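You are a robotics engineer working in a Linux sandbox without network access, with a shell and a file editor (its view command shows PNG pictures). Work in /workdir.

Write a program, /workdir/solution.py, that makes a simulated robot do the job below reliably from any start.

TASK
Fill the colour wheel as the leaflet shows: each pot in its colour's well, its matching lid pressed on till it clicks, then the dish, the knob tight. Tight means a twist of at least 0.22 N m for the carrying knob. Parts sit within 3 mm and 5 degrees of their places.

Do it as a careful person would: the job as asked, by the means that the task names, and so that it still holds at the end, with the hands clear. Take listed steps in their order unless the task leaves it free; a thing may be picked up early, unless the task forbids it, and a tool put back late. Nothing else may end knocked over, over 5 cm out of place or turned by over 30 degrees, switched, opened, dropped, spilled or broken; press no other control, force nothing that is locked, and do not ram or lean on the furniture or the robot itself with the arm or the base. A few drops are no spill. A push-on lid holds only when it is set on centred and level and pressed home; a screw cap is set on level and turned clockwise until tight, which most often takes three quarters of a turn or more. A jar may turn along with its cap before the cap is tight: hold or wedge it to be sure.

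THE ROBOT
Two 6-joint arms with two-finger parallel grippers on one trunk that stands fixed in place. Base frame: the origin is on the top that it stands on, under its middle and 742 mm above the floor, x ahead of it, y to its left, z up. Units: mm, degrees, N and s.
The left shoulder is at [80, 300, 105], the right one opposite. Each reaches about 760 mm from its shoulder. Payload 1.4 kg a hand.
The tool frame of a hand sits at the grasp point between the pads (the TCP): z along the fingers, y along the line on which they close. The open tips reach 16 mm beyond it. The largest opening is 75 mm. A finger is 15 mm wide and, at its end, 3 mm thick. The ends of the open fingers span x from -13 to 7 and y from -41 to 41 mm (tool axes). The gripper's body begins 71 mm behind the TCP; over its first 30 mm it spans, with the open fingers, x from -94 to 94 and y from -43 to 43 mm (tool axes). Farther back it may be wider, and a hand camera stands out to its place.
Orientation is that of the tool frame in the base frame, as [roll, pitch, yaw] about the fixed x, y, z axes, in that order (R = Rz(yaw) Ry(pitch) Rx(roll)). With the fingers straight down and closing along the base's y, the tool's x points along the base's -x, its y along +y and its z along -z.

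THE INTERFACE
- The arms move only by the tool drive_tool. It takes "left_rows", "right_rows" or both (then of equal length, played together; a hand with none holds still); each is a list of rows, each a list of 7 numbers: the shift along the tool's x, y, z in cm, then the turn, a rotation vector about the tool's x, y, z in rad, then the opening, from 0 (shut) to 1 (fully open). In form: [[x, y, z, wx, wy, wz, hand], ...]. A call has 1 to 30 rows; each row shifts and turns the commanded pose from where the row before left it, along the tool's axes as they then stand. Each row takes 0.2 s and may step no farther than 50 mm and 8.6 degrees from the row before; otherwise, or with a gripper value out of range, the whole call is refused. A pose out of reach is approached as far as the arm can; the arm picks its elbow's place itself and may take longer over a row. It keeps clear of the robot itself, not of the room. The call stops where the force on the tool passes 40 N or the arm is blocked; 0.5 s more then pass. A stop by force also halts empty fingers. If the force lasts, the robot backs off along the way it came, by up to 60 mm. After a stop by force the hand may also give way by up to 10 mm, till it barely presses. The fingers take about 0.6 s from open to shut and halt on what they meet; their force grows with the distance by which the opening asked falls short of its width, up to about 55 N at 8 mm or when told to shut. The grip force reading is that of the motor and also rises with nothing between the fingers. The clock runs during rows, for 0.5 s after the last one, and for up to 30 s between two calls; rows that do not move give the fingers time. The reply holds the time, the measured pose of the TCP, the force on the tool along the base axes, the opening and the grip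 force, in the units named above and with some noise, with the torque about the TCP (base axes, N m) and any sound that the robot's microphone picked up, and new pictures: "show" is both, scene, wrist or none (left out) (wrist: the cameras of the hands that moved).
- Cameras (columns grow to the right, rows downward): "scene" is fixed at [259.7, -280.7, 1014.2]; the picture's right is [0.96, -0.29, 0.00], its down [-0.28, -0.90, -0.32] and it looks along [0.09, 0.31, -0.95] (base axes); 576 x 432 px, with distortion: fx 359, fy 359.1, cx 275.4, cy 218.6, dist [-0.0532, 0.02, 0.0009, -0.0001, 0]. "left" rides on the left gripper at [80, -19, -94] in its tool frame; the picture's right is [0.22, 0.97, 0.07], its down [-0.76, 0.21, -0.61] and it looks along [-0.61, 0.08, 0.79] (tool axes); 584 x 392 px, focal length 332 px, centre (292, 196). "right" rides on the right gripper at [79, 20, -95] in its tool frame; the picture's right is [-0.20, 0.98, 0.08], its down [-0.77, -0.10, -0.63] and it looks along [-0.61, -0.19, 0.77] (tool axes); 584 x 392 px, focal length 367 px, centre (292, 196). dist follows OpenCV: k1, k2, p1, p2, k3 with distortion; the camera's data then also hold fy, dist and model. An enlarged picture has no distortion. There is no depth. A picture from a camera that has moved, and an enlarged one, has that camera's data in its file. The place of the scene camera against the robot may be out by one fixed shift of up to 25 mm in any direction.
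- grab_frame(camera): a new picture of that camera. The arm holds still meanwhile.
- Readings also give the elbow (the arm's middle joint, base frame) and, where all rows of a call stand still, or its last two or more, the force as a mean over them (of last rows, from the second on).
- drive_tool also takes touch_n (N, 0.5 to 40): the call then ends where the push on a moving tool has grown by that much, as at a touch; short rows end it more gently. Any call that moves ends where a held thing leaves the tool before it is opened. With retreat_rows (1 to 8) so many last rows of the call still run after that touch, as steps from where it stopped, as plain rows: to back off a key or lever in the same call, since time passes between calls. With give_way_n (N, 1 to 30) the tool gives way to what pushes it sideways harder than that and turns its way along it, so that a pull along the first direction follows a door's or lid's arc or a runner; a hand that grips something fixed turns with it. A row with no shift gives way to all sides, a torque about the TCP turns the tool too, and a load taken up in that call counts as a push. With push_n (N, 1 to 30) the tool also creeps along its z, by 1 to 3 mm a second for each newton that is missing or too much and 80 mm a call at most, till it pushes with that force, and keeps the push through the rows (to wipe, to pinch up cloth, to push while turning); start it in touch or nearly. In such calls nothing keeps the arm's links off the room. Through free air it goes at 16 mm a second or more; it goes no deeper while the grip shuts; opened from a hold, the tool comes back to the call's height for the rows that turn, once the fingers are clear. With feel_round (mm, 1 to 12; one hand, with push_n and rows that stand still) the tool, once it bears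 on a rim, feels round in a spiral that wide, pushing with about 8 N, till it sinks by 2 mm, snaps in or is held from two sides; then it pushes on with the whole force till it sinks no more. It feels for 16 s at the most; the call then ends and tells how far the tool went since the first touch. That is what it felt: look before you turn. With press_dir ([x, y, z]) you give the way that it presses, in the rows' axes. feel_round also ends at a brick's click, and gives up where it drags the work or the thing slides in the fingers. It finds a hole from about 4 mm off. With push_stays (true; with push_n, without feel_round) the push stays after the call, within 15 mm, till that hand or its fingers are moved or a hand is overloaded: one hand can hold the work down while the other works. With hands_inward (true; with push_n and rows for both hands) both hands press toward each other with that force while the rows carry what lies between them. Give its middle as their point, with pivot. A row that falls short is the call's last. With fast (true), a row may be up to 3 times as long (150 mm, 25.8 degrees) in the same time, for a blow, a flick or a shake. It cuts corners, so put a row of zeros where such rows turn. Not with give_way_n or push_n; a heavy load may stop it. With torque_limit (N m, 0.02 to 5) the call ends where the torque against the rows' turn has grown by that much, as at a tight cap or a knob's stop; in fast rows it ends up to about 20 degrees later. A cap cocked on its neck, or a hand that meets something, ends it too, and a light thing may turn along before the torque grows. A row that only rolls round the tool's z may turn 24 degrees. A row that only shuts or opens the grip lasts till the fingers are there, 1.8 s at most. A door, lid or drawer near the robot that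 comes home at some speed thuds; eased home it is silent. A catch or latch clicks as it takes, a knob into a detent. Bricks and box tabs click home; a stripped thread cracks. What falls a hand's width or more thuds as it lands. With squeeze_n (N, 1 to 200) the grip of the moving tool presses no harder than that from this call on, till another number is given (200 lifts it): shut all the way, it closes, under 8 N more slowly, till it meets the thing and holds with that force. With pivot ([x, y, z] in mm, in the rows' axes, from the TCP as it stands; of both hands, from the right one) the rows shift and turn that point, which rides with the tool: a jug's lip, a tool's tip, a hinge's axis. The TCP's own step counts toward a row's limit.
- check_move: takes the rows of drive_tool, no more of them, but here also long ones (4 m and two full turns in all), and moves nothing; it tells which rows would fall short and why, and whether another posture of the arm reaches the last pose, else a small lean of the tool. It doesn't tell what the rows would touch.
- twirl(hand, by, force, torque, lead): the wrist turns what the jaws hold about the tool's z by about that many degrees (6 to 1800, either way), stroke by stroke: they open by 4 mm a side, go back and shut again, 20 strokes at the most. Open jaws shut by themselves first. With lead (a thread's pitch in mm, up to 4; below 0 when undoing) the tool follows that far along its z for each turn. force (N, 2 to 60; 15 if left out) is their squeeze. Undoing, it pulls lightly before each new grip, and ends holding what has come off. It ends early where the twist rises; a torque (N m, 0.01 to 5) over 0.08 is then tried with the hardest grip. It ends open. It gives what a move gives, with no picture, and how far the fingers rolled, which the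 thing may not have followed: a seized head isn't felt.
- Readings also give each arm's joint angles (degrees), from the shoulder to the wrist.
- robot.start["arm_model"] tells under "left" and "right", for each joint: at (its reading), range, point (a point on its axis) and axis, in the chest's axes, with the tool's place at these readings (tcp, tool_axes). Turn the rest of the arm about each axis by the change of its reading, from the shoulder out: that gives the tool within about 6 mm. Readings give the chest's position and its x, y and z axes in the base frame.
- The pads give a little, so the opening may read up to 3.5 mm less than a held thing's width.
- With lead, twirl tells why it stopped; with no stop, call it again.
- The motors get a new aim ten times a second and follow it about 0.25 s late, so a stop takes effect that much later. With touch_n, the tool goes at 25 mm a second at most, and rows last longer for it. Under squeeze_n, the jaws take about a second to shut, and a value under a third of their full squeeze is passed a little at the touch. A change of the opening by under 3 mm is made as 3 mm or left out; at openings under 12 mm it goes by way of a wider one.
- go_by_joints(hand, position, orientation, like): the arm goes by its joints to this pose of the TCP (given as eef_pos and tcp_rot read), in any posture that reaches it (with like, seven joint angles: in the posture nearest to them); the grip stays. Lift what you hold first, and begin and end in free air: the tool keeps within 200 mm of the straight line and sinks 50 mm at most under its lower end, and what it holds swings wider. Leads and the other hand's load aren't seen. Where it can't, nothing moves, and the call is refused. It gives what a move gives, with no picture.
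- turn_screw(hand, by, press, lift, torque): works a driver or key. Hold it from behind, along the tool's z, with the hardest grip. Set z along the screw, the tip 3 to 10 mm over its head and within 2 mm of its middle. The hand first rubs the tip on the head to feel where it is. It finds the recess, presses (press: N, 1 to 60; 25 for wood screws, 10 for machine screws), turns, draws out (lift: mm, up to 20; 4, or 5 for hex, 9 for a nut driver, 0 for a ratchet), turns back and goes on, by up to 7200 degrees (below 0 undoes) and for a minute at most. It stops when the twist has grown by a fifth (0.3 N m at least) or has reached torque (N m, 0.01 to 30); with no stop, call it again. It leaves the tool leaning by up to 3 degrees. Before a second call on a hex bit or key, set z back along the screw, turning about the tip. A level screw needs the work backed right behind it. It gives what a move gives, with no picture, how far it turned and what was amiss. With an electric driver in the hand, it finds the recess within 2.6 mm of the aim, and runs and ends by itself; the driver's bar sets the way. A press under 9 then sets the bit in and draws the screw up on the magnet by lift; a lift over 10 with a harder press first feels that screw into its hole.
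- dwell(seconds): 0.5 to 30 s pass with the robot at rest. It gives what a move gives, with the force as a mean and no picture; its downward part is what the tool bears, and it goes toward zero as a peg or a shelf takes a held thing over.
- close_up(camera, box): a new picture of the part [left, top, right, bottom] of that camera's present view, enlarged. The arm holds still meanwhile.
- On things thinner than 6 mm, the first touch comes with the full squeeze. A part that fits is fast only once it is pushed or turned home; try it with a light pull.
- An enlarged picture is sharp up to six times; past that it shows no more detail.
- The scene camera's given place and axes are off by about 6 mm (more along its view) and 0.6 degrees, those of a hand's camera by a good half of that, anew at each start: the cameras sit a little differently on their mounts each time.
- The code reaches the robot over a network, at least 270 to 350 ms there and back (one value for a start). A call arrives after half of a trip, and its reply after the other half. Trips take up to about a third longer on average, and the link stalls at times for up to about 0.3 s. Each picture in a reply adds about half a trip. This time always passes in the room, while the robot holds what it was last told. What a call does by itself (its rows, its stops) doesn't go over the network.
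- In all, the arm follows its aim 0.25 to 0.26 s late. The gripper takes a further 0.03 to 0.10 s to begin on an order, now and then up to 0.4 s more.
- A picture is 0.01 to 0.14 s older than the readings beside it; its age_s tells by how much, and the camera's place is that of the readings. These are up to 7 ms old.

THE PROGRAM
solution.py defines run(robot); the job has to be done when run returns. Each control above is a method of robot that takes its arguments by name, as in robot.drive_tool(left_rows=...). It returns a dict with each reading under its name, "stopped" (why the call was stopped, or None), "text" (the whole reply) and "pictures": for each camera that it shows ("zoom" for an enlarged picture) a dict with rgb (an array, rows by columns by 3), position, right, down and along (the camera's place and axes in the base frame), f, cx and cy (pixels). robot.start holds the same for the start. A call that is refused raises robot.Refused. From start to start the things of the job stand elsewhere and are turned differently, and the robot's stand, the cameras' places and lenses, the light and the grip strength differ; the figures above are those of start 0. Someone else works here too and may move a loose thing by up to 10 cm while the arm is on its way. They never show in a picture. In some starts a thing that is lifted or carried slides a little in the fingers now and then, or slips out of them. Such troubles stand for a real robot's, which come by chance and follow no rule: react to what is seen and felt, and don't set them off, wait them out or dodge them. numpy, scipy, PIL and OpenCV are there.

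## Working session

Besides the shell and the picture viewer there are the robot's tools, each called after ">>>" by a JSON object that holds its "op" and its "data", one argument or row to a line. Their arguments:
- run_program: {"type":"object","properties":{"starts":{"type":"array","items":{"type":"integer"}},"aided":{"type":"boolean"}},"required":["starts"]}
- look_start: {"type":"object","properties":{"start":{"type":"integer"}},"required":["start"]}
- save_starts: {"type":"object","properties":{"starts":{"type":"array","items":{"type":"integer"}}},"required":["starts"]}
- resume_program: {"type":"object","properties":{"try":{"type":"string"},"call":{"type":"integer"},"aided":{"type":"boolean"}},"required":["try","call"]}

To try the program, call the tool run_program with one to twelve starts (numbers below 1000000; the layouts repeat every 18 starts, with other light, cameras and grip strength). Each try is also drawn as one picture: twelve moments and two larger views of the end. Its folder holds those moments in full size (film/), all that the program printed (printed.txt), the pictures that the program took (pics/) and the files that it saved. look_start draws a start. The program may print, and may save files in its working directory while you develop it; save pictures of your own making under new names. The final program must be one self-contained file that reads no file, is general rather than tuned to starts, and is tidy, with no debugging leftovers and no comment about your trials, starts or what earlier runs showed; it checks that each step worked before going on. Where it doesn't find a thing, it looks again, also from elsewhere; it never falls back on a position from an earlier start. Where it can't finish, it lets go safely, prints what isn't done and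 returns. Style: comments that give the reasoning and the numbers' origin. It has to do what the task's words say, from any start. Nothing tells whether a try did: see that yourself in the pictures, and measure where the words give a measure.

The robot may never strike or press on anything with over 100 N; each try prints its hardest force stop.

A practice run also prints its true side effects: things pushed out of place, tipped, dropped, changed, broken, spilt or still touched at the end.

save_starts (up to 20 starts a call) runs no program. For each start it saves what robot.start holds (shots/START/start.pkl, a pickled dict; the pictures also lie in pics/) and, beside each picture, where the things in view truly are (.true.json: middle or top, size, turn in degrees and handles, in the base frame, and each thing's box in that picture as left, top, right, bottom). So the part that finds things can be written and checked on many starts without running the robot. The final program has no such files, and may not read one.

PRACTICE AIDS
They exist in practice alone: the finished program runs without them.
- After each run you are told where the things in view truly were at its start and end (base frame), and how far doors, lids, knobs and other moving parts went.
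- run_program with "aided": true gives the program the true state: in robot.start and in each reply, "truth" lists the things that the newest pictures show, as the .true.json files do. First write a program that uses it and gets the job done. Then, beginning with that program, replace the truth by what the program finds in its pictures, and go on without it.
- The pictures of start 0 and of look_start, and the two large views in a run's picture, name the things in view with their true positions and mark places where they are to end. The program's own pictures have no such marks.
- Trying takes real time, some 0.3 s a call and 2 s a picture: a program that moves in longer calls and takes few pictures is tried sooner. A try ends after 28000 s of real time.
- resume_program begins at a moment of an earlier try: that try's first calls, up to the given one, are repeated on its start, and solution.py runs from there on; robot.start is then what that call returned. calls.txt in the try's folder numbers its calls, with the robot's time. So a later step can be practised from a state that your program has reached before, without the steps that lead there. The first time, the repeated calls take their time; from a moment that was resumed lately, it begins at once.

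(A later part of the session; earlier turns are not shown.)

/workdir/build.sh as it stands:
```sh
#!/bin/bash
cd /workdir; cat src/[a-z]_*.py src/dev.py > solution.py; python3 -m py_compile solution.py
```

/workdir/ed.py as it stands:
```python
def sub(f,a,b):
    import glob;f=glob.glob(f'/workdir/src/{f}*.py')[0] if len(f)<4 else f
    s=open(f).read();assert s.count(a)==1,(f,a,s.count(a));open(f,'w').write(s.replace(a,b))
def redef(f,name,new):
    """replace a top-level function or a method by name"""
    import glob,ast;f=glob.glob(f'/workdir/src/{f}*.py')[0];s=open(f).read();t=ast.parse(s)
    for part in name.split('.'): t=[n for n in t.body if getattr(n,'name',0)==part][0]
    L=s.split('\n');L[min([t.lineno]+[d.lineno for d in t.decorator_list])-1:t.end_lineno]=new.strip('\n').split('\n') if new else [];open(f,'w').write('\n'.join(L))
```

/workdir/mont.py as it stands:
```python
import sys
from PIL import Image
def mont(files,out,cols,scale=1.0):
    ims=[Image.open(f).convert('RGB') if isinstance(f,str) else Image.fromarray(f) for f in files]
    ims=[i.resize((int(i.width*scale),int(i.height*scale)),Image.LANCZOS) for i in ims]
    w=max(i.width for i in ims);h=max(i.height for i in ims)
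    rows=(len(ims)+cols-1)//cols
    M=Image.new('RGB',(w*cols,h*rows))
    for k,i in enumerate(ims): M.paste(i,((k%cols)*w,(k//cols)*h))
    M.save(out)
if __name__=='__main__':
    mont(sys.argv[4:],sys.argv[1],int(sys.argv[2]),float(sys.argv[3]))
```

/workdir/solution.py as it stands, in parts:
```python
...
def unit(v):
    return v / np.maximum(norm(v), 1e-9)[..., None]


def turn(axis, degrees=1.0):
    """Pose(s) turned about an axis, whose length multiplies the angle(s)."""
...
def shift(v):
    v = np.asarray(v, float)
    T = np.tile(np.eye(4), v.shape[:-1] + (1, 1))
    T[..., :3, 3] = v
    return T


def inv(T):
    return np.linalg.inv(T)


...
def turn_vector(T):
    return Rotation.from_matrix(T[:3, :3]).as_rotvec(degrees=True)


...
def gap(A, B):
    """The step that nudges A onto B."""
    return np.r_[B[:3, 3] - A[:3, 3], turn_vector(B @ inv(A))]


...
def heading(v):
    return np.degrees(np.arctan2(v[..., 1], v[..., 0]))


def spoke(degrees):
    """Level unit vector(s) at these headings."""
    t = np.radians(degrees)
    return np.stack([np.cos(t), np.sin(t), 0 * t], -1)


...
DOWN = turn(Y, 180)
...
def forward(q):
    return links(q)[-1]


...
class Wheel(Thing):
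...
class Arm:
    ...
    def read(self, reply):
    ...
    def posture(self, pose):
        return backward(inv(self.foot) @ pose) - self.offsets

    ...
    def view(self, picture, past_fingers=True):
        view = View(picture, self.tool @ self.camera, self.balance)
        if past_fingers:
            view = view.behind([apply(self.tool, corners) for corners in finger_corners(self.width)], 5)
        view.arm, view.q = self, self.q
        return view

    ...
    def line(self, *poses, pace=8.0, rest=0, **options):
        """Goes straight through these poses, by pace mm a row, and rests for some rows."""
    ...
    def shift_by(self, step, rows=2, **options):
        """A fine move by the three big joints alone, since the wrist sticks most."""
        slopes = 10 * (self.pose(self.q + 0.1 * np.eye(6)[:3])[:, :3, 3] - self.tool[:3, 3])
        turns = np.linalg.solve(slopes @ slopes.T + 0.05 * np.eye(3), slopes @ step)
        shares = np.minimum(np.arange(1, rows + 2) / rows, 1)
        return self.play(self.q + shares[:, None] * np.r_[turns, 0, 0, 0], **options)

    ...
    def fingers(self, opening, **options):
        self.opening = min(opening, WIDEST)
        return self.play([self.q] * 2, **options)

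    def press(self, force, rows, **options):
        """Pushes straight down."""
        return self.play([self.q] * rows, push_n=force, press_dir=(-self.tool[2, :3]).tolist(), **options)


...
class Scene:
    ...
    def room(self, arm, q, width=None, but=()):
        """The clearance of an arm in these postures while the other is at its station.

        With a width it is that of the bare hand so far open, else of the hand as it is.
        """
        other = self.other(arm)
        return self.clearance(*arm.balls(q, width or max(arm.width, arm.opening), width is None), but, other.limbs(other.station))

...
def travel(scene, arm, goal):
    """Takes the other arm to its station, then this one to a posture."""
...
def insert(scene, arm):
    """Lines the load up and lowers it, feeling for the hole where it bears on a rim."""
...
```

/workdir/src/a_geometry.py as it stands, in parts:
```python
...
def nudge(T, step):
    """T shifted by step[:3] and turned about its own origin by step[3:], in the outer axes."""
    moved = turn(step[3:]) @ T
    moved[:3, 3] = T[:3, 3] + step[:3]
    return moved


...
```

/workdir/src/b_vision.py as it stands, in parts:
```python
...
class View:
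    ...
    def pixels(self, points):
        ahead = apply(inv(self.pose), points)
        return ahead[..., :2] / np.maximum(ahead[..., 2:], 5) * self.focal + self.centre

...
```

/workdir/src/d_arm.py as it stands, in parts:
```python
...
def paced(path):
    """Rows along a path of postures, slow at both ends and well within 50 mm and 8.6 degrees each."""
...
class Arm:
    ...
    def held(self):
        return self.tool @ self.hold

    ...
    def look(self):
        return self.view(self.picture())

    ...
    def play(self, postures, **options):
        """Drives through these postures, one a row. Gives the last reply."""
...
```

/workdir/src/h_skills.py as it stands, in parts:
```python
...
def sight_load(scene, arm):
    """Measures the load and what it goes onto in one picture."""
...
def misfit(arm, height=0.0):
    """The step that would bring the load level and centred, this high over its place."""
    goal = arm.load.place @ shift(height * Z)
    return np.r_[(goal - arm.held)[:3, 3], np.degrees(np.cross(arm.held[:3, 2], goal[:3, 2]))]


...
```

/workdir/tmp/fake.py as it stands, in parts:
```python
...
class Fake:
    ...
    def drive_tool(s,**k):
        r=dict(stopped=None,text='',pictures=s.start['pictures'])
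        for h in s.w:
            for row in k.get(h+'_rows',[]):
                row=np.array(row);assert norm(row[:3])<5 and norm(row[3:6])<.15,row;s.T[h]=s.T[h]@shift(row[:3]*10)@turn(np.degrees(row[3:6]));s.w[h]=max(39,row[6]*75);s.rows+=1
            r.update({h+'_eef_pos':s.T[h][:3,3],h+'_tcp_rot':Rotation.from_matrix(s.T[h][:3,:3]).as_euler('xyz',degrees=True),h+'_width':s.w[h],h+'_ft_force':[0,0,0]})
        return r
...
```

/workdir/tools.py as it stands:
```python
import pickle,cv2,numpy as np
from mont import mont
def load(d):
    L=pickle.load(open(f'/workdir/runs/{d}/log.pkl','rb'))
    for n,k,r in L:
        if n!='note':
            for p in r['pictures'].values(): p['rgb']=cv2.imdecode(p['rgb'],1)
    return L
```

View /workdir/tmp/a.png

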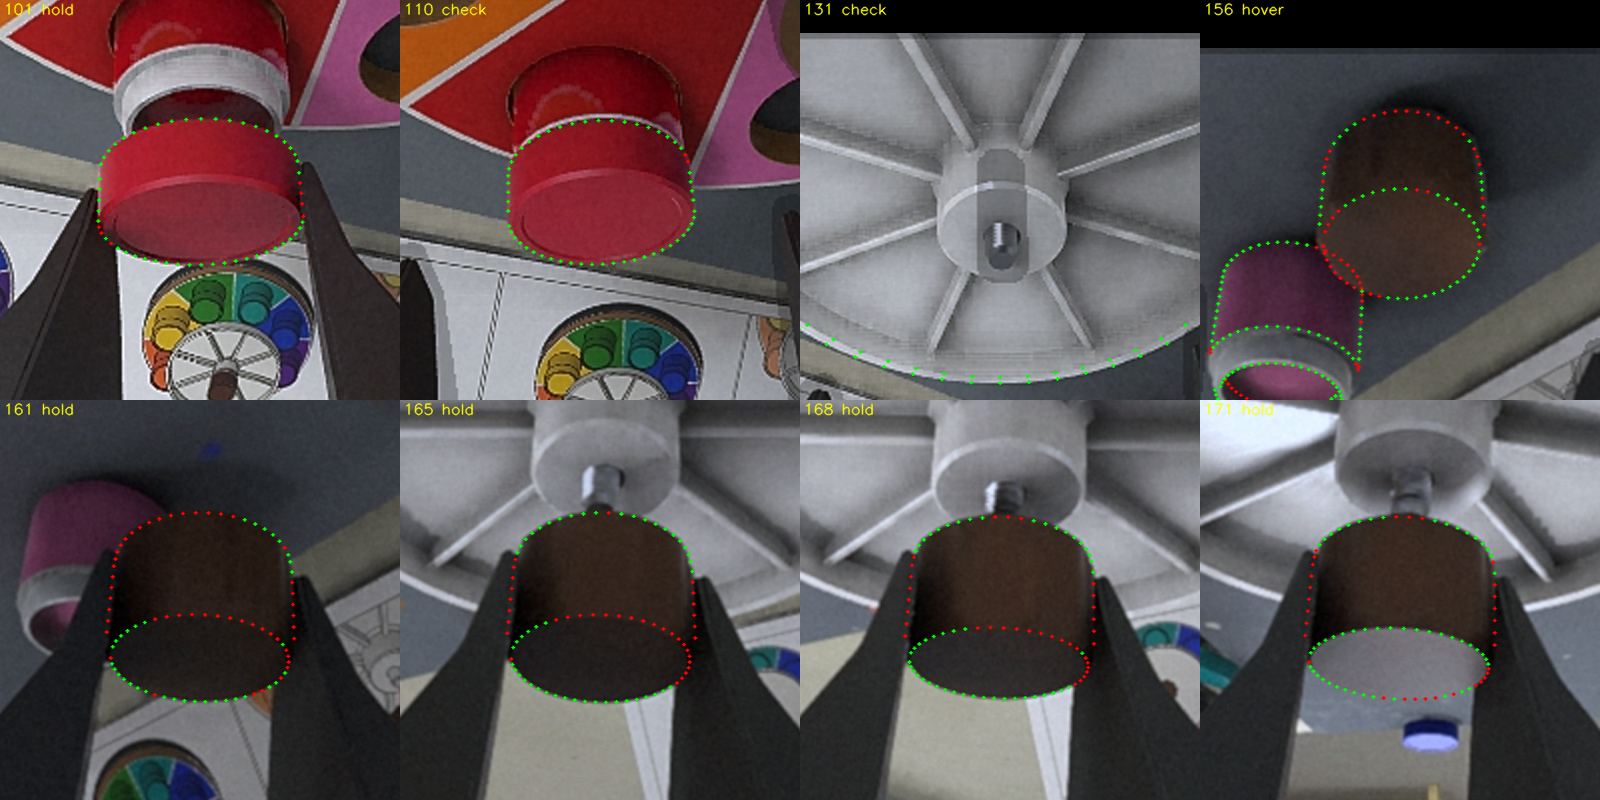

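```bash
cd /workdir && cat > tmp/s19.py <<'E'
from lib import *
for run in sys.argv[1:]:
    L=[x for x in load(run) if x[0]!='note'];print(run)
    for (n0,k0,r0),(n,k,r) in zip(L,L[1:]):
        if 'push_n' in k or 'push_n' in k0:
            h='left' if 'left_rows' in k else 'right'
            q0,q=[np.delete(np.array(x[h+'_joint angles']),2) for x in(r0,r)]
            print(r['call'],k.get('push_n'),k.get('feel_round'),len(k.get(h+'_rows',[])),round(r['time_s']-r0['time_s'],1),'q',q0.round(),'dq',q-q0,'dp',np.array(r[h+'_eef_pos'])-r0[h+'_eef_pos'],'F',r[h+'_ft_force'],r[h+'_width'],r[h+'_grip_force'],'snap' in r['text'])
E
grep -l push_n runs/00*/solution.py; ./py tmp/s19.py 008_start28 016_start0 018_start2 018_start10
```

```text
008_start28
016_start0
85 10 4 5 7.3 q [19. 28. 87. 25. 89.  3.] dq [ 0.3  0.1  2.4 -2.6  0.6  0. ] dp [ -1.9  -0.5 -11.5] F [0.9, -0.5, 5.8] 39.2 26.4 False
86 None None 2 1.5 q [20. 28. 90. 23. 89.  3.] dq [ 0.1 -0.1  0.5 -0.2  0.   0. ] dp [-1.6  0.2 -2. ] F [1.4, -0.3, 0.3] 50.3 0.1 False
116 10 4 5 17.7 q [37. 48. 56. 32. 86.  0.] dq [  1.2  -5.2  14.6 -16.3   2.9   0.2] dp [-0.2  5.7 -6.9] F [1.9, -1.6, 12.4] 39.2 26.6 False
117 None None 2 1.4 q [38. 43. 70. 16. 89.  0.] dq [ 0.2  0.5  0.4  3.  -1.3  1.8] dp [-13.3  -2.2 -15.4] F [0.0, -0.4, 3.2] 50.3 0.2 False
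151 10 4 5 2.9 q [33. 33. 75. 41. 90.  7.] dq [ 0.1  0.1  2.3 -2.2  0.2  0. ] dp [ -1.9   0.4 -11.2] F [1.0, -0.1, 5.1] 39.2 26.3 False
152 None None 2 1.5 q [33. 33. 78. 39. 91.  7.] dq [0.  0.  0.2 0.  0.  0. ] dp [-0.8  0.7 -1.4] F [0.5, -0.8, 0.5] 50.0 0.1 False
188 28 None 15 3.8 q [20. 29. 82. 30. 89.  4.] dq [ 0.1 -0.1  3.2 -4.   0.2  0.1] dp [  0.4  -0.5 -12. ] F [-12.8, 4.7, 27.9] 41.4 27.8 True
189 None None 2 1.5 q [20. 29. 85. 26. 90.  4.] dq [ 0.1  1.4  0.2 -1.5  0.2 -0.1] dp [ 3.4 -1.2 -9.9] F [-6.1, 4.2, 6.6] 52.5 0.1 False
222 28 None 15 3.9 q [27. 30. 79. 31. 92.  9.] dq [  0.4   3.8   8.6 -22.4  -0.3   0.5] dp [ 32.4 -22.7 -38.7] F [1.5, -1.8, 10.8] 41.8 26.4 False
223 None None 2 1.5 q [27. 34. 87.  9. 91. 10.] dq [ 0.1  0.3 -0.1  0.5 -0.1 -0.2] dp [-2.  -0.6 -3.6] F [0.0, -0.9, 8.7] 52.5 0.0 False
247 28 None 15 3.9 q [33. 32. 76. 40. 88. -2.] dq [ 0.2 -0.4  3.7 -4.4  0.4  0.2] dp [  0.8  -1.5 -12.2] F [-7.1, 6.1, 27.2] 41.4 27.3 True
248 None None 2 1.2 q [33. 31. 80. 36. 88. -2.] dq [-0.1  1.2  0.1 -0.6 -0.2  0. ] dp [ 1.2 -0.2 -9.4] F [1.4, 0.8, 7.8] 52.5 0.0 False
018_start2
103 8 3 5 17.7 q [40. 32. 76. 46. 89.  4.] dq [-0.5 -3.4  7.4 -7.5 -0.9 -0.5] dp [-0.5 -2.5 -5.1] F [2.8, 1.5, 8.2] 40.3 26.6 False
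104 28 None 15 3.8 q [40. 28. 83. 38. 88.  3.] dq [ 0.1 -0.1  5.9 -7.   0.   0. ] dp [ -0.4   0.4 -22.6] F [-7.0, -4.9, 28.8] 40.3 26.9 False
105 2 None 6 2.0 q [40. 28. 89. 31. 88.  3.] dq [ 0.   0.8 -2.   1.8  0.6  0. ] dp [2.7 0.  1.8] F [-1.3, -0.7, 1.6] 39.5 31.0 False
106 None None 2 1.5 q [40. 29. 87. 33. 89.  3.] dq [ 0.1  0.   0.1  0.2 -0.2  0.1] dp [-2.   0.5 -0.2] F [0.4, 1.9, 6.0] 50.5 0.0 False
167 8 3 5 17.4 q [44. 22. 77. 62. 92. -1.] dq [ 0.3 -3.8  6.5 -6.2  0.3  0.7] dp [-1.7 -0.8 -3. ] F [-1.4, 3.3, 6.9] 33.4 31.4 False
168 None None 1 1.1 q [44. 18. 83. 56. 92. -0.] dq [0.  0.  0.  0.  0.1 0.2] dp [-0.1  0.   0. ] F [0.8, 2.0, 8.9] 33.4 31.4 False
169 5 None 30 7.1 q [44. 18. 83. 56. 92. -0.] dq [ -3.5   9.9 -15.3  22.4 -23.7 -75.2] dp [-1.  -3.   0.3] F [1.0, -0.1, 7.8] 33.4 30.9 False
170 5 None 2 1.3 q [ 41.  28.  68.  78.  68. -75.] dq [-0.1  1.2 -1.9  2.7 -0.6 -5. ] dp [-0.5 -0.1  0.2] F [-0.1, 1.0, 6.4] 33.4 30.7 False
171 None None 1 1.0 q [ 40.  29.  66.  81.  68. -80.] dq [-0.1  0.   0.   0.  -0.3 -0.2] dp [-0.3 -0.2 -0.1] F [3.4, -1.7, 11.7] 33.4 32.1 False
172 1 None 4 1.9 q [ 40.  29.  66.  81.  67. -80.] dq [ 0.   0.4 -0.8  1.8  0.  -0.1] dp [-3.6  2.9  0.9] F [1.3, 0.3, 3.0] 33.4 30.7 False
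173 None None 2 1.5 q [ 40.  30.  65.  83.  67. -81.] dq [ 0.1 -0.1  0.4  1.2  0.   0. ] dp [-5.1  3.8 -1.4] F [1.8, 0.1, 0.8] 48.3 0.1 False
018_start10
81 10 5 5 17.5 q [ 26.  43.  67.  33. 102.  15.] dq [  0.9  -4.4  10.8 -10.9   1.6   0.9] dp [-4.8 -3.1 -4.2] F [3.7, -0.9, 7.3] 37.8 27.0 False
82 None None 1 1.0 q [ 27.  39.  77.  22. 104.  16.] dq [0. 0. 0. 0. 0. 0.] dp [ 0.1  0.2 -0.2] F [2.9, -1.6, 7.8] 37.8 27.2 False
```

```bash
cd /workdir
cat > src/dev.py <<'E'

import pickle, traceback, builtins, time, re, os
class Log:
    def __init__(s,robot): s.r=robot;s.start=robot.start;s.Refused=robot.Refused;s.log=[];s.n=0;s.t=0;s.add('start',{},robot.start)
    def add(s,n,k,r):
        r=dict(r);r['pictures']={c:{**p,'rgb':cv2.imencode('.png',p['rgb'])[1]} for c,p in r.get('pictures',{}).items()};r['call']=s.n
        s.t=r.get('time_s',s.t)
        s.log.append((n,k,r))
    def __getattr__(s,n):
        if n.startswith('__'): raise AttributeError(n)
        def f(**k):
            if _S: snapshot('call',_S[-1],0)
            s.n+=1;r=getattr(s.r,n)(**k);s.add(n,k,r);return r
        return f
    def note(s,k,v): s.log.append(('note',k,v))
    def save(s): pickle.dump(s.log,open('log.pkl','wb'))
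np.set_printoptions(precision=1,suppress=True,linewidth=200)
_job=run
def note(*a):
    with open('notes.txt','a') as f: print(f'[{LOG.n} {LOG.t:.0f}s]',*[round(float(x),2) if isinstance(x,(float,np.floating)) else re.sub(r'\s+',' ',str(x)) if isinstance(x,np.ndarray) else x for x in a],file=f)
def keep(k,v): LOG.note(k,v)
def tell(r):
    extra=[l for l in r['text'].split('\n') if l.strip() and not re.match(r'(time_s|left_|right_|chest|truth|\w+ joints allow)',l)]
    if extra: note('    >',re.sub(r'the force on the tool changed by as much as was asked; the commanded pose now lies on the row.s line, as far along as the tool got','TOUCH',' | '.join(extra))[:330])
_S=[]
_init=Scene.__init__
def _i(s,arms): _init(s,arms);_S.append(s)
Scene.__init__=_i
def state(S):
    return dict(scene={k:v for k,v in S.__dict__.items() if k in('mat','mat_half','wall','stand')},
      arms=[{**{k:v for k,v in a.__dict__.items() if k not in('robot','load','pictures')},'load':a.load.name if a.load else None} for a in S.arms],
      things=[{k:v for k,v in t.__dict__.items() if k!='base'} for t in [S.wheel]+S.parts])
def snapshot(name,S,views): keep('state',(name,LOG.n,copy.deepcopy(state(S))))
def shot(name,view,items):
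    keep('shot',(name,LOG.n,view.pose,np.packbits(view.clear>.5),[(t.name,T) for t,T in items],copy.deepcopy(state(_S[-1]))))
def resumed(robot):
    st,first=pickle.loads(RESUME);now=robot.start;robot.start={**first,**now,'pictures':first['pictures']};robot.log[0][2]['arm_model']=first['arm_model']
    robot.log[0][2]['pictures']={c:{**p,'rgb':cv2.imencode('.png',p['rgb'])[1]} for c,p in first['pictures'].items()}
    S=Scene([Arm(robot,h) for h in('left','right')]);S.__dict__.update(st['scene']);by={t.name:t for t in [S.wheel]+S.parts}
    for t,d in zip([S.wheel]+S.parts,st['things']): t.__dict__.update({k:v for k,v in d.items() if k!='seat' and not(k=='tint' and t is S.knob)})
    for a,d in zip(S.arms,st['arms']): q=a.q;a.__dict__.update(d);a.load=by.get(d['load']);a.pictures={};note('resumed',a.q-q);a.q=q
    return S
def run(robot):
    global LOG
    LOG=Log(robot)
    try: _job(LOG)
    except Exception: note(traceback.format_exc());print('CRASH',traceback.format_exc()[-200:])
    finally: note('cpu',time.process_time());snapshot('end',_S[-1],0);LOG.save()
E
cat > exp.sh <<'E'
#!/bin/bash
# ./exp.sh FILE RUN CALL : FILE defines job(scene)
cd /workdir; ./build.sh
python3 - $2 $3 >> solution.py <<'P'
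import sys,pickle,zlib,base64;sys.path.insert(0,'/workdir')
from tools import load
L=load(sys.argv[1]);c=int(sys.argv[2])
st=[r[-1] for n,k,r in L if n=='note' and k in('shot','state') and r[1]<=c][-1]
first={'arm_model':L[0][2]['arm_model'],'pictures':{k:{**p,'rgb':p['rgb']*0} for k,p in L[0][2]['pictures'].items()}}
print('import zlib,base64\nRESUME=zlib.decompress(base64.b64decode(%r))\n_job=lambda robot:job(resumed(robot))'%base64.b64encode(zlib.compress(pickle.dumps((st,first)))))
P
cat $1 >> solution.py; python3 -m py_compile solution.py
E
chmod +x exp.sh
cat > exp/e8.py <<'E'
def job(S):
    a=S.arms[1];a.fingers(0,squeeze_n=10)
    # press on the wheel's face between the post and the far well
    u=unit(-a.foot[:3,3]*[1,1,0]);spot=90*spoke(67.5)+Wheel.FACE*S.wheel.scale*Z
    tool=shift(spot)@turn(Z,heading(spot-a.foot[:3,3]))@turn(Y,-34)@DOWN@shift([-6,0,-16])
    spot=np.array([140,-230,0.]);spot=a.foot[:3,3]*[1,1,0]+470*spoke(8)
    tool=shift(spot)@turn(Z,heading(spot-a.foot[:3,3]))@turn(Y,-34)@DOWN@shift([-6,0,-16])
    note('room',spot,S.room(a,a.posture(shift(20*Z)@tool),1))
    travel(S,a,a.posture(shift(40*Z)@tool))
    def rep(n,q0,T0): note(n,'dq',a.q-q0,'dp',gap(T0,a.tool),'F',a.force)
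    for mode in 'abc':
        a.line(shift(10*Z)@tool,rest=3);note('free',a.force);a.line(shift(-10*Z)@tool,pace=1.5,touch_n=3);q0,T0=a.q,a.tool;note('touch',gap(tool,a.tool),a.force,a.q)
        if mode=='a':
            for f in (3,10,20,28,1): a.press(f,10);rep(f'press{f}',q0,T0)
        if mode=='b':
            for f in (10,20,28,1): a.press(f,15,give_way_n=3);rep(f'give{f}',q0,T0)
        if mode=='c':
            cmd=q0.copy()
            for d in ([0,1,0,0,0,0],[0,0,1,0,0,0],[0,0,0,3,0,0],[0,1,0,0,0,0],[0,0,1,0,0,0],[0,0,0,3,0,0],[0,0,0,0,3,0],[0,0,0,0,-3,0],[1,0,0,0,0,0],[-1,0,0,0,0,0],[0,-2,-2,-6,0,0]):
                P=forward(cmd+np.minimum(np.arange(8)/3,1)[:,None]*d);cmd=cmd+d
                r=a.read(a.robot.drive_tool(right_rows=[np.r_[s[:3,3]/10,np.radians(turn_vector(s)),0].tolist() for s in inv(P[:-1])@P[1:]]));tell(r);rep(str(cmd-q0),q0,T0)
                if r['stopped']: break
        a.shift_by(20*Z,4);rep('up20',q0,T0)
E
./exp.sh exp/e8.py 018_start2 131
```

```text
(no output)
```

>>> {"op": "resume_program", "data": {
  "try": "018_start2",
  "call": 131
}}

```text
start 2: the program ran to its end; ended at 487 s after 31 calls; force stops 0; side effects: none; picture: runs/019_start2/film.png
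truly, at the start (base frame, mm): red paint pot middle [329.0, -125.0, 24.0], turned 126.0 degrees; orange paint pot middle [200.0, 229.0, 24.0], turned 165.0 degrees; yellow paint pot middle [232.0, 375.0, 24.0], turned 127.0 degrees; green paint pot middle [247.0, 289.0, 24.0], turned 129.0 degrees; teal paint pot middle [333.0, 168.0, 24.0], turned 124.0 degrees; blue paint pot middle [425.0, 349.0, 24.0], turned 99.0 degrees; purple paint pot middle [318.0, 372.0, 24.0], turned 26.0 degrees; pink paint pot middle [498.0, 228.0, 24.0], turned 80.0 degrees; mixing dish middle [395.0, -319.0, 18.0], turned -166.0 degrees; red pot lid middle [248.0, -287.0, 12.0], turned -42.0 degrees; orange pot lid middle [493.0, -120.0, 12.0], turned 112.0 degrees; yellow pot lid middle [180.0, 1.0, 12.0], turned -178.0 degrees; green pot lid middle [189.0, -92.0, 12.0], turned 14.0 degrees; blue pot lid middle [238.0, -367.0, 12.0], turned -35.0 degrees; purple pot lid middle [159.0, 114.0, 6.0], turned -65.0 degrees; pink pot lid middle [258.0, -180.0, 12.0], turned 18.0 degrees
truly, at the end (base frame, mm): orange paint pot middle [200.0, 229.0, 24.0], turned 165.0 degrees; yellow paint pot middle [232.0, 375.0, 24.0], turned 127.0 degrees; green paint pot middle [247.0, 289.0, 24.0], turned 129.0 degrees; teal paint pot middle [334.0, 168.0, 24.0], turned 124.0 degrees; blue paint pot middle [425.0, 349.0, 24.0], turned 99.0 degrees; purple paint pot middle [318.0, 372.0, 24.0], turned 26.0 degrees; pink paint pot middle [498.0, 228.0, 24.0], turned 80.0 degrees; mixing dish middle [354.0, 18.0, 83.0], turned -121.0 degrees; orange pot lid middle [493.0, -120.0, 12.0], turned 112.0 degrees; yellow pot lid middle [180.0, 1.0, 12.0], turned -178.0 degrees; green pot lid middle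 [189.0, -92.0, 12.0], turned 14.0 degrees; blue pot lid middle [238.0, -367.0, 12.0], turned -35.0 degrees; purple pot lid middle [159.0, 114.0, 6.0], turned -65.0 degrees; pink pot lid middle [258.0, -179.0, 12.0], turned 18.0 degrees; carrying knob middle [496.0, 281.0, 19.0], turned -144.0 degrees; wheel base middle [353.0, 18.0, 55.0], turned -94.0 degrees
```

```bash
cd /workdir && d=$(ls -d runs/019*); echo $d; cut -c1-230 $d/notes.txt
```

```text
runs/019_start2
[0 399s] resumed [-0.2 0.1 -0. -0. 0.4 0.3]
[0 399s] resumed [ 0. -0. -0. 0.1 -0. -0. ]
[1 405s] room [ 200.5 -272.9 0. ] -1.45
[3 412s] free [-0. -0.1 1.2]
[4 416s] touch [-1.7 -0.3 -8.8 -0.1 0.2 0.2] [-0.1 0.9 1.8] [ 3.1 26.1 101.2 17.7 1.8 1.1]
[5 419s] press3 dq [ 0.1 0.4 0.4 -1.1 -0.1 -0.1] dp [ 1. 0.3 -4.1 -0.1 -0.2 -0.1] F [-2.1 -0.1 4.3]
[6 422s] press10 dq [ 0. 0.6 0.9 -1.7 -0.1 -0. ] dp [ 0.6 0.1 -6.7 -0.1 -0.2 -0.1] F [-5.5 -0.5 10.2]
[7 425s] press20 dq [ 0.1 0.6 1.1 -2. -0.1 -0. ] dp [ 0.1 0.1 -7.9 -0.1 -0.2 -0.1] F [-10.2 -0.7 20.4]
[8 428s] press28 dq [ 0.1 1.1 1.8 -2.8 -0. -0.1] dp [ -1.3 0.4 -13.9 -0. 0.1 -0. ] F [-12.7 -1.1 27.1]
[9 430s] press1 dq [-0. 0.3 0.3 -1.2 -0.1 0. ] dp [ 2.6 0. -1.9 0. -0.6 -0.1] F [-3.3 -0.3 4. ]
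[10 432s] up20 dq [ 0.1 -2.6 1.3 -1.2 -0. -0. ] dp [ 1.1 0.6 14.8 0.3 -2.5 0. ] F [ 4.3 -0.4 0. ]
[11 434s] free [-3.5 -0.1 -0.3]
[12 438s]     > stopped in row 16 (right hand): TOUCH
[12 438s] touch [-2.2 -1.1 -7.4 0. 0.9 0.1] [-3. -0.5 0.3] [ 2.9 26.3 100.3 19.1 2.1 1.1]
[13 442s] give10 dq [ 0.1 0.5 1.2 -1.7 -0.1 -0.1] dp [-1.1 0.3 -7.8 -0. -0. -0.1] F [-3.1 -0.3 10.4]
[14 446s] give20 dq [ 0.1 -0.9 4.7 -5.9 -0.1 -0.2] dp [-2.3 0.7 -9.1 0.3 -2.2 -0.1] F [-6.6 -0.6 19.5]
[15 449s] give28 dq [ 0.3 -4.2 14.6 -18.9 -0.2 -0.3] dp [ -7.6 1.3 -16.2 1.2 -8.3 -0. ] F [-8.6 -1.1 24.6]
[16 453s] give1 dq [ 0.3 -5.7 13.6 -15.2 -0.2 -0.5] dp [-12.1 0.4 -6.5 1.1 -7.2 -0.2] F [ 4.4 -0.1 2.6]
[17 455s] up20 dq [ 0.3 -8.6 14.1 -11.6 -0.3 -0.4] dp [-23.8 -1.6 4.9 0.9 -6.1 -0.3] F [ 4.3 -0.3 1. ]
[18 457s] free [-3.2 -0.2 -0.4]
[19 460s] touch [-2.9 0.2 -9.9 0.1 0.7 -0.1] [-1.6 -0.3 1. ] [ 3.1 26.3 101.1 18.1 1.9 0.6]
[20 463s] [0. 1. 0. 0. 0. 0.] dq [-0.1 0.5 0.3 -0.4 -0. -0. ] dp [-0.8 -0.9 -5.1 -0.1 0.4 -0.1] F [-7.7 -0.6 8.8]
[21 465s] [0. 1. 1. 0. 0. 0.] dq [-0.1 0.4 0.9 -1. 0. 0.1] dp [-1.5 -0.7 -6. -0. 0.2 -0. ] F [-4.2 -0.1 15.6]
[22 467s] [0. 1. 1. 3. 0. 0.] dq [-0. 0.4 0.8 -0.8 -0.1 0. ] dp [-2.1 -0.7 -6.5 -0.1 0.4 -0.1] F [-2.9 0.2 16.7]
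[23 469s] [0. 2. 1. 3. 0. 0.] dq [ 0. 0.8 0.4 -0.3 -0.1 -0. ] dp [-2.4 -0.4 -8.1 -0.2 0.9 -0.1] F [-8.6 -0.5 23.6]
[24 472s] [0. 2. 2. 3. 0. 0.] dq [ 0.1 0.7 1.6 -1.7 -0.1 -0. ] dp [ -3.9 0.2 -11.6 -0.2 0.6 0. ] F [-6.7 -0. 25.5]
[25 474s] [0. 2. 2. 6. 0. 0.] dq [-0.1 1. 1.1 -0.7 0. 0.1] dp [ -5.3 -1.3 -12.5 -0.2 1.4 -0. ] F [-4.6 -0.7 23.5]
[26 476s] [0. 2. 2. 6. 3. 0.] dq [-0. 0.7 1.5 -0.7 0.7 0. ] dp [ -7. 0.8 -12.1 0.4 1.5 0.4] F [-4. -1.8 24.4]
[27 478s] [0. 2. 2. 6. 0. 0.] dq [ 0. 0.9 1.3 -0.8 0.2 0.1] dp [ -6. -0. -12.7 -0. 1.4 0.2] F [-4.4 -1.1 24. ]
[28 481s] [1. 2. 2. 6. 0. 0.] dq [ 0.9 1. 1.1 -0.5 -1.4 0.3] dp [ -6. 1.7 -12.5 -1.6 1.3 0.3] F [-4.8 -2.1 24.1]
[29 483s] [0. 2. 2. 6. 0. 0.] dq [ 0.1 1.1 1.1 -0.6 -0.6 0.3] dp [ -5.6 -2. -13.7 -0.9 1.5 0.1] F [-5.3 0. 24.6]
[30 485s] [0. 0. 0. 0. 0. 0.] dq [ 0.1 0.2 0.6 -1.1 -0.5 0.3] dp [ 0.6 -1. -2.9 -0.5 -0.4 0. ] F [-2.5 0.2 0.9]
[31 487s] up20 dq [ 0.3 -3. 1.3 -0.9 -0.6 0.2] dp [ 0.5 0.4 17.4 -0.2 -2.7 0.1] F [ 3.7 0.8 -1. ]
[31 487s] cpu 0.87
```

```bash
cd /workdir && cat > exp/e9.py <<'E'
def job(S):
    a=S.arms[0];k=a.load;u=unit(-a.foot[:3,3]*[1,1,0]);v=np.cross(Z,u)
    def tr(): 
        T=[r for n,_,r in LOG.log if n!='note'][-1].get('truth',[]);return [(t['name'],t['centre'],t['tilt']) for t in T if 'knob' in t['name']],len(T)
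    for du in (0,0,1,-1,2,-2,3,-3):
        for h in (10,6,3):
            a.line(nudge(a.held,misfit(a,9+h)+np.r_[du*u,0,0,0])@inv(a.hold),pace=5,rest=1,show='wrist');sight_load(S,a)
        m=-misfit(a);note('ABOVE',du,m[:3]@u,m[:3]@v,m[2:])
        a.line(shift(-14*Z)@a.tool,pace=1.5,touch_n=5,show='wrist');sight_load(S,a)
        m=-misfit(a);note('DOWN',du,m[:3]@u,m[:3]@v,m[2:],a.force,tr())
    a.line(shift(60*Z)@a.tool)
    b=S.arms[1]
    # show the underside to the other camera
    p=a.held[:3,3]+20*Z;w=unit((b.foot[:3,3]-p)*[1,1,0])
    a.play(paced(np.linspace(a.q,a.posture(shift(p)@turn(Z,heading(w)+35)@turn(Y,-105)@DOWN))))
    p=a.held[:3,3];b.play(paced(np.linspace(b.q,b.posture(shift(p+90*w+40*Z)@turn(Z,heading(-w))@turn(Y,-50)@DOWN))))
    vw=b.look();c=vw.pixels(a.held[:3,3]);note(c);a.robot.close_up(camera='right',box=[int(c[0]-70),int(c[1]-47),int(c[0]+70),int(c[1]+47)])
E
./exp.sh exp/e9.py 018_start2 165
```

```text
(no output)
```

>>> {"op": "resume_program", "data": {
  "try": "018_start2",
  "call": 165,
  "aided": true
}}

```text
start 2: the program ran to its end; ended at 565 s after 38 calls; force stops 0; side effects: cw dish is still touched; cw knob is still touched; picture: runs/020_start2/film.png
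truly, at the start (base frame, mm): red paint pot middle [329.0, -125.0, 24.0], turned 126.0 degrees; orange paint pot middle [200.0, 229.0, 24.0], turned 165.0 degrees; yellow paint pot middle [232.0, 375.0, 24.0], turned 127.0 degrees; green paint pot middle [247.0, 289.0, 24.0], turned 129.0 degrees; teal paint pot middle [333.0, 168.0, 24.0], turned 124.0 degrees; blue paint pot middle [425.0, 349.0, 24.0], turned 99.0 degrees; purple paint pot middle [318.0, 372.0, 24.0], turned 26.0 degrees; pink paint pot middle [498.0, 228.0, 24.0], turned 80.0 degrees; mixing dish middle [395.0, -319.0, 18.0], turned -166.0 degrees; red pot lid middle [248.0, -287.0, 12.0], turned -42.0 degrees; orange pot lid middle [493.0, -120.0, 12.0], turned 112.0 degrees; yellow pot lid middle [180.0, 1.0, 12.0], turned -178.0 degrees; green pot lid middle [189.0, -92.0, 12.0], turned 14.0 degrees; blue pot lid middle [238.0, -367.0, 12.0], turned -35.0 degrees; purple pot lid middle [159.0, 114.0, 6.0], turned -65.0 degrees; pink pot lid middle [258.0, -180.0, 12.0], turned 18.0 degrees
truly, at the end (base frame, mm): orange paint pot middle [200.0, 229.0, 24.0], turned 165.0 degrees; yellow paint pot middle [232.0, 375.0, 24.0], turned 127.0 degrees; green paint pot middle [247.0, 289.0, 24.0], turned 129.0 degrees; blue paint pot middle [425.0, 349.0, 24.0], turned 99.0 degrees; purple paint pot middle [318.0, 372.0, 24.0], turned 26.0 degrees; pink paint pot middle [498.0, 228.0, 24.0], turned 80.0 degrees; mixing dish middle [354.0, 18.0, 84.0], turned -113.0 degrees; orange pot lid middle [493.0, -120.0, 12.0], turned 112.0 degrees; yellow pot lid middle [180.0, 1.0, 12.0], turned -178.0 degrees; blue pot lid middle [239.0, -367.0, 12.0], turned -35.0 degrees; purple pot lid middle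 [158.0, 114.0, 6.0], turned -65.0 degrees; pink pot lid middle [258.0, -179.0, 12.0], turned 18.0 degrees; carrying knob middle [418.0, -40.0, 207.0], turned -180.0 degrees; wheel base middle [353.0, 18.0, 55.0], turned -94.0 degrees; colour wheel board middle [353.0, 18.0, 0.0], turned -94.0 degrees; colour wheel leaflet middle [675.0, 103.0, 132.0], turned -92.0 degrees
```

```bash
cd /workdir && d=$(ls -d runs/020*); echo $d; cut -c1-230 $d/notes.txt | grep -v -e ' hold ' -e ' wheel ' -e ' base ' -e TOUCH; ls $d/pics | tail -3
```

```text
runs/020_start2
[0 492s] resumed [0. 0. 0. 0. 0. 0.]
[0 492s] resumed [ 0.1 -0. 0.1 -0.1 -0. -0.1]
[3 497s] ABOVE 0 -3.41 -1.51 [ 8.8 -1. 0.8 -0. ]
[4 499s] DOWN 0 -2.71 -1.25 [ 8.4 -1.7 0.2 -0. ] [-3.7 3.7 -1.9] ([], 16)
[7 504s] ABOVE 0 -3.58 1.17 [10.1 0.5 0.2 -0. ]
[8 506s] DOWN 0 -3.18 1.2 [ 9.9 0. -0.3 0. ] [-1.3 0.8 0.1] ([], 16)
[11 511s] ABOVE 1 0.1 -1.2 [13.3 -0.3 -0.2 0. ]
[12 514s] DOWN 1 0.39 -1.08 [10.1 -0.8 -0.9 0. ] [ 2.9 -3.5 4.5] ([], 16)
[15 519s] ABOVE -1 -1.3 0.05 [12.9 0.5 0.6 -0. ]
[16 521s] DOWN -1 0.44 0.9 [11. -0. -0.3 0. ] [-3.2 2.7 -1.9] ([], 16)
[19 526s] ABOVE 2 -2.17 0.79 [10.3 0.8 1. -0. ]
[20 528s] DOWN 2 -0.19 0.7 [10.1 -0.6 -0.3 0. ] [-3.3 3.4 -2.7] ([], 16)
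[23 532s] ABOVE -2 -2.75 -0.47 [11.2 -0.6 -0.2 -0. ]
[24 535s] DOWN -2 -3.33 -1.29 [ 8.7 -0.7 0.6 -0. ] [-1.8 2.4 -2. ] ([], 16)
[27 540s] ABOVE 3 0.72 -0.58 [11.6 0. 0.5 -0. ]
[28 542s] DOWN 3 1.7 -0.56 [10.6 -0.4 0.2 -0. ] [-3.5 3. -1.1] ([], 16)
[31 547s] ABOVE -3 -3.24 0.96 [12.3 0.2 -0. 0. ]
[32 549s] DOWN -3 -2.62 1.1 [ 9.5 -1.2 -1.3 0. ] [-2.4 1.5 -1.9] ([], 16)
[35 560s]     > left hand out of reach, approached as far as the arm can: row 2 (row 2: joint 4 at its end (1 is at the shoulder); short by 12.0 mm and 3.0 degrees)
[37 564s] [286.2 133.4]
[38 564s] cpu 4.0
242_right.png
243_zoom.json
243_zoom.png
```

```bash
cd /workdir && d=$(ls -d runs/020*); python3 mont.py tmp/a.png 2 1 $d/pics/242_right.png $d/pics/243_zoom.png; grep -e ' hold ' -e TOUCH $d/notes.txt | head -24
```

```text
[1 493s]    hold [ 0.2 -0. -0.2 -0. 0.2 0. ] 50 83
[2 495s]    hold [-0.1 -0. 0.1 0.2 -0.1 0. ] 47 83
[3 497s]    hold [ 0.3 -0.2 1.5 0.4 -0.9 -0.1] 47 82
[4 499s]     > stopped in row 5 (left hand): TOUCH
[4 499s]    hold [-0.4 0.2 0.5 0.1 -0.6 -0. ] 44 82
[5 501s]    hold [ 0.1 -0.1 -0.1 -0.2 0.2 0.1] 49 82
[6 503s]    hold [ 0. 0. -0. 0. -0.1 0. ] 46 82
[7 504s]    hold [-0.2 -0. 0.2 0.2 -0.6 -0. ] 42 82
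[8 506s]     > stopped in row 4 (left hand): TOUCH
[8 506s]    hold [-0.2 0.1 0.3 0.1 -0.3 -0. ] 42 82
[9 508s]    hold [ 0.4 -0. -0.4 -0.3 0.8 0.1] 48 82
[10 510s]    hold [ 0.3 -0.1 -0.4 0. 0.4 0. ] 42 82
[11 511s]    hold [-0.2 0.1 0.2 0. -0.3 0. ] 47 82
[12 514s]     > stopped in row 7 (left hand): TOUCH
[12 514s]    hold [-0.1 0.1 0.1 -0. -0.2 0. ] 47 82
[13 516s]    hold [ 0.1 -0. -0. -0.1 0.2 0. ] 48 82
[14 517s]    hold [ 0.1 -0.1 -0.1 0.2 -0.1 -0.1] 41 82
[15 519s]    hold [ 0.3 0. -0.3 -0.2 0.6 0.1] 45 82
[16 521s]     > stopped in row 5 (left hand): TOUCH
[16 521s]    hold [-0.4 0.2 0.4 -0.1 -0.6 0.1] 46 82
[17 522s]    hold [-0.1 -0.1 0.1 0.3 -0.2 -0.1] 50 82
[18 524s]    hold [ 0.3 0. -0.3 -0.3 0.7 0.1] 46 82
[19 526s]    hold [ 0. -0.1 -0.1 0.2 0. -0.1] 44 82
[20 528s]     > stopped in row 4 (left hand): TOUCH
```

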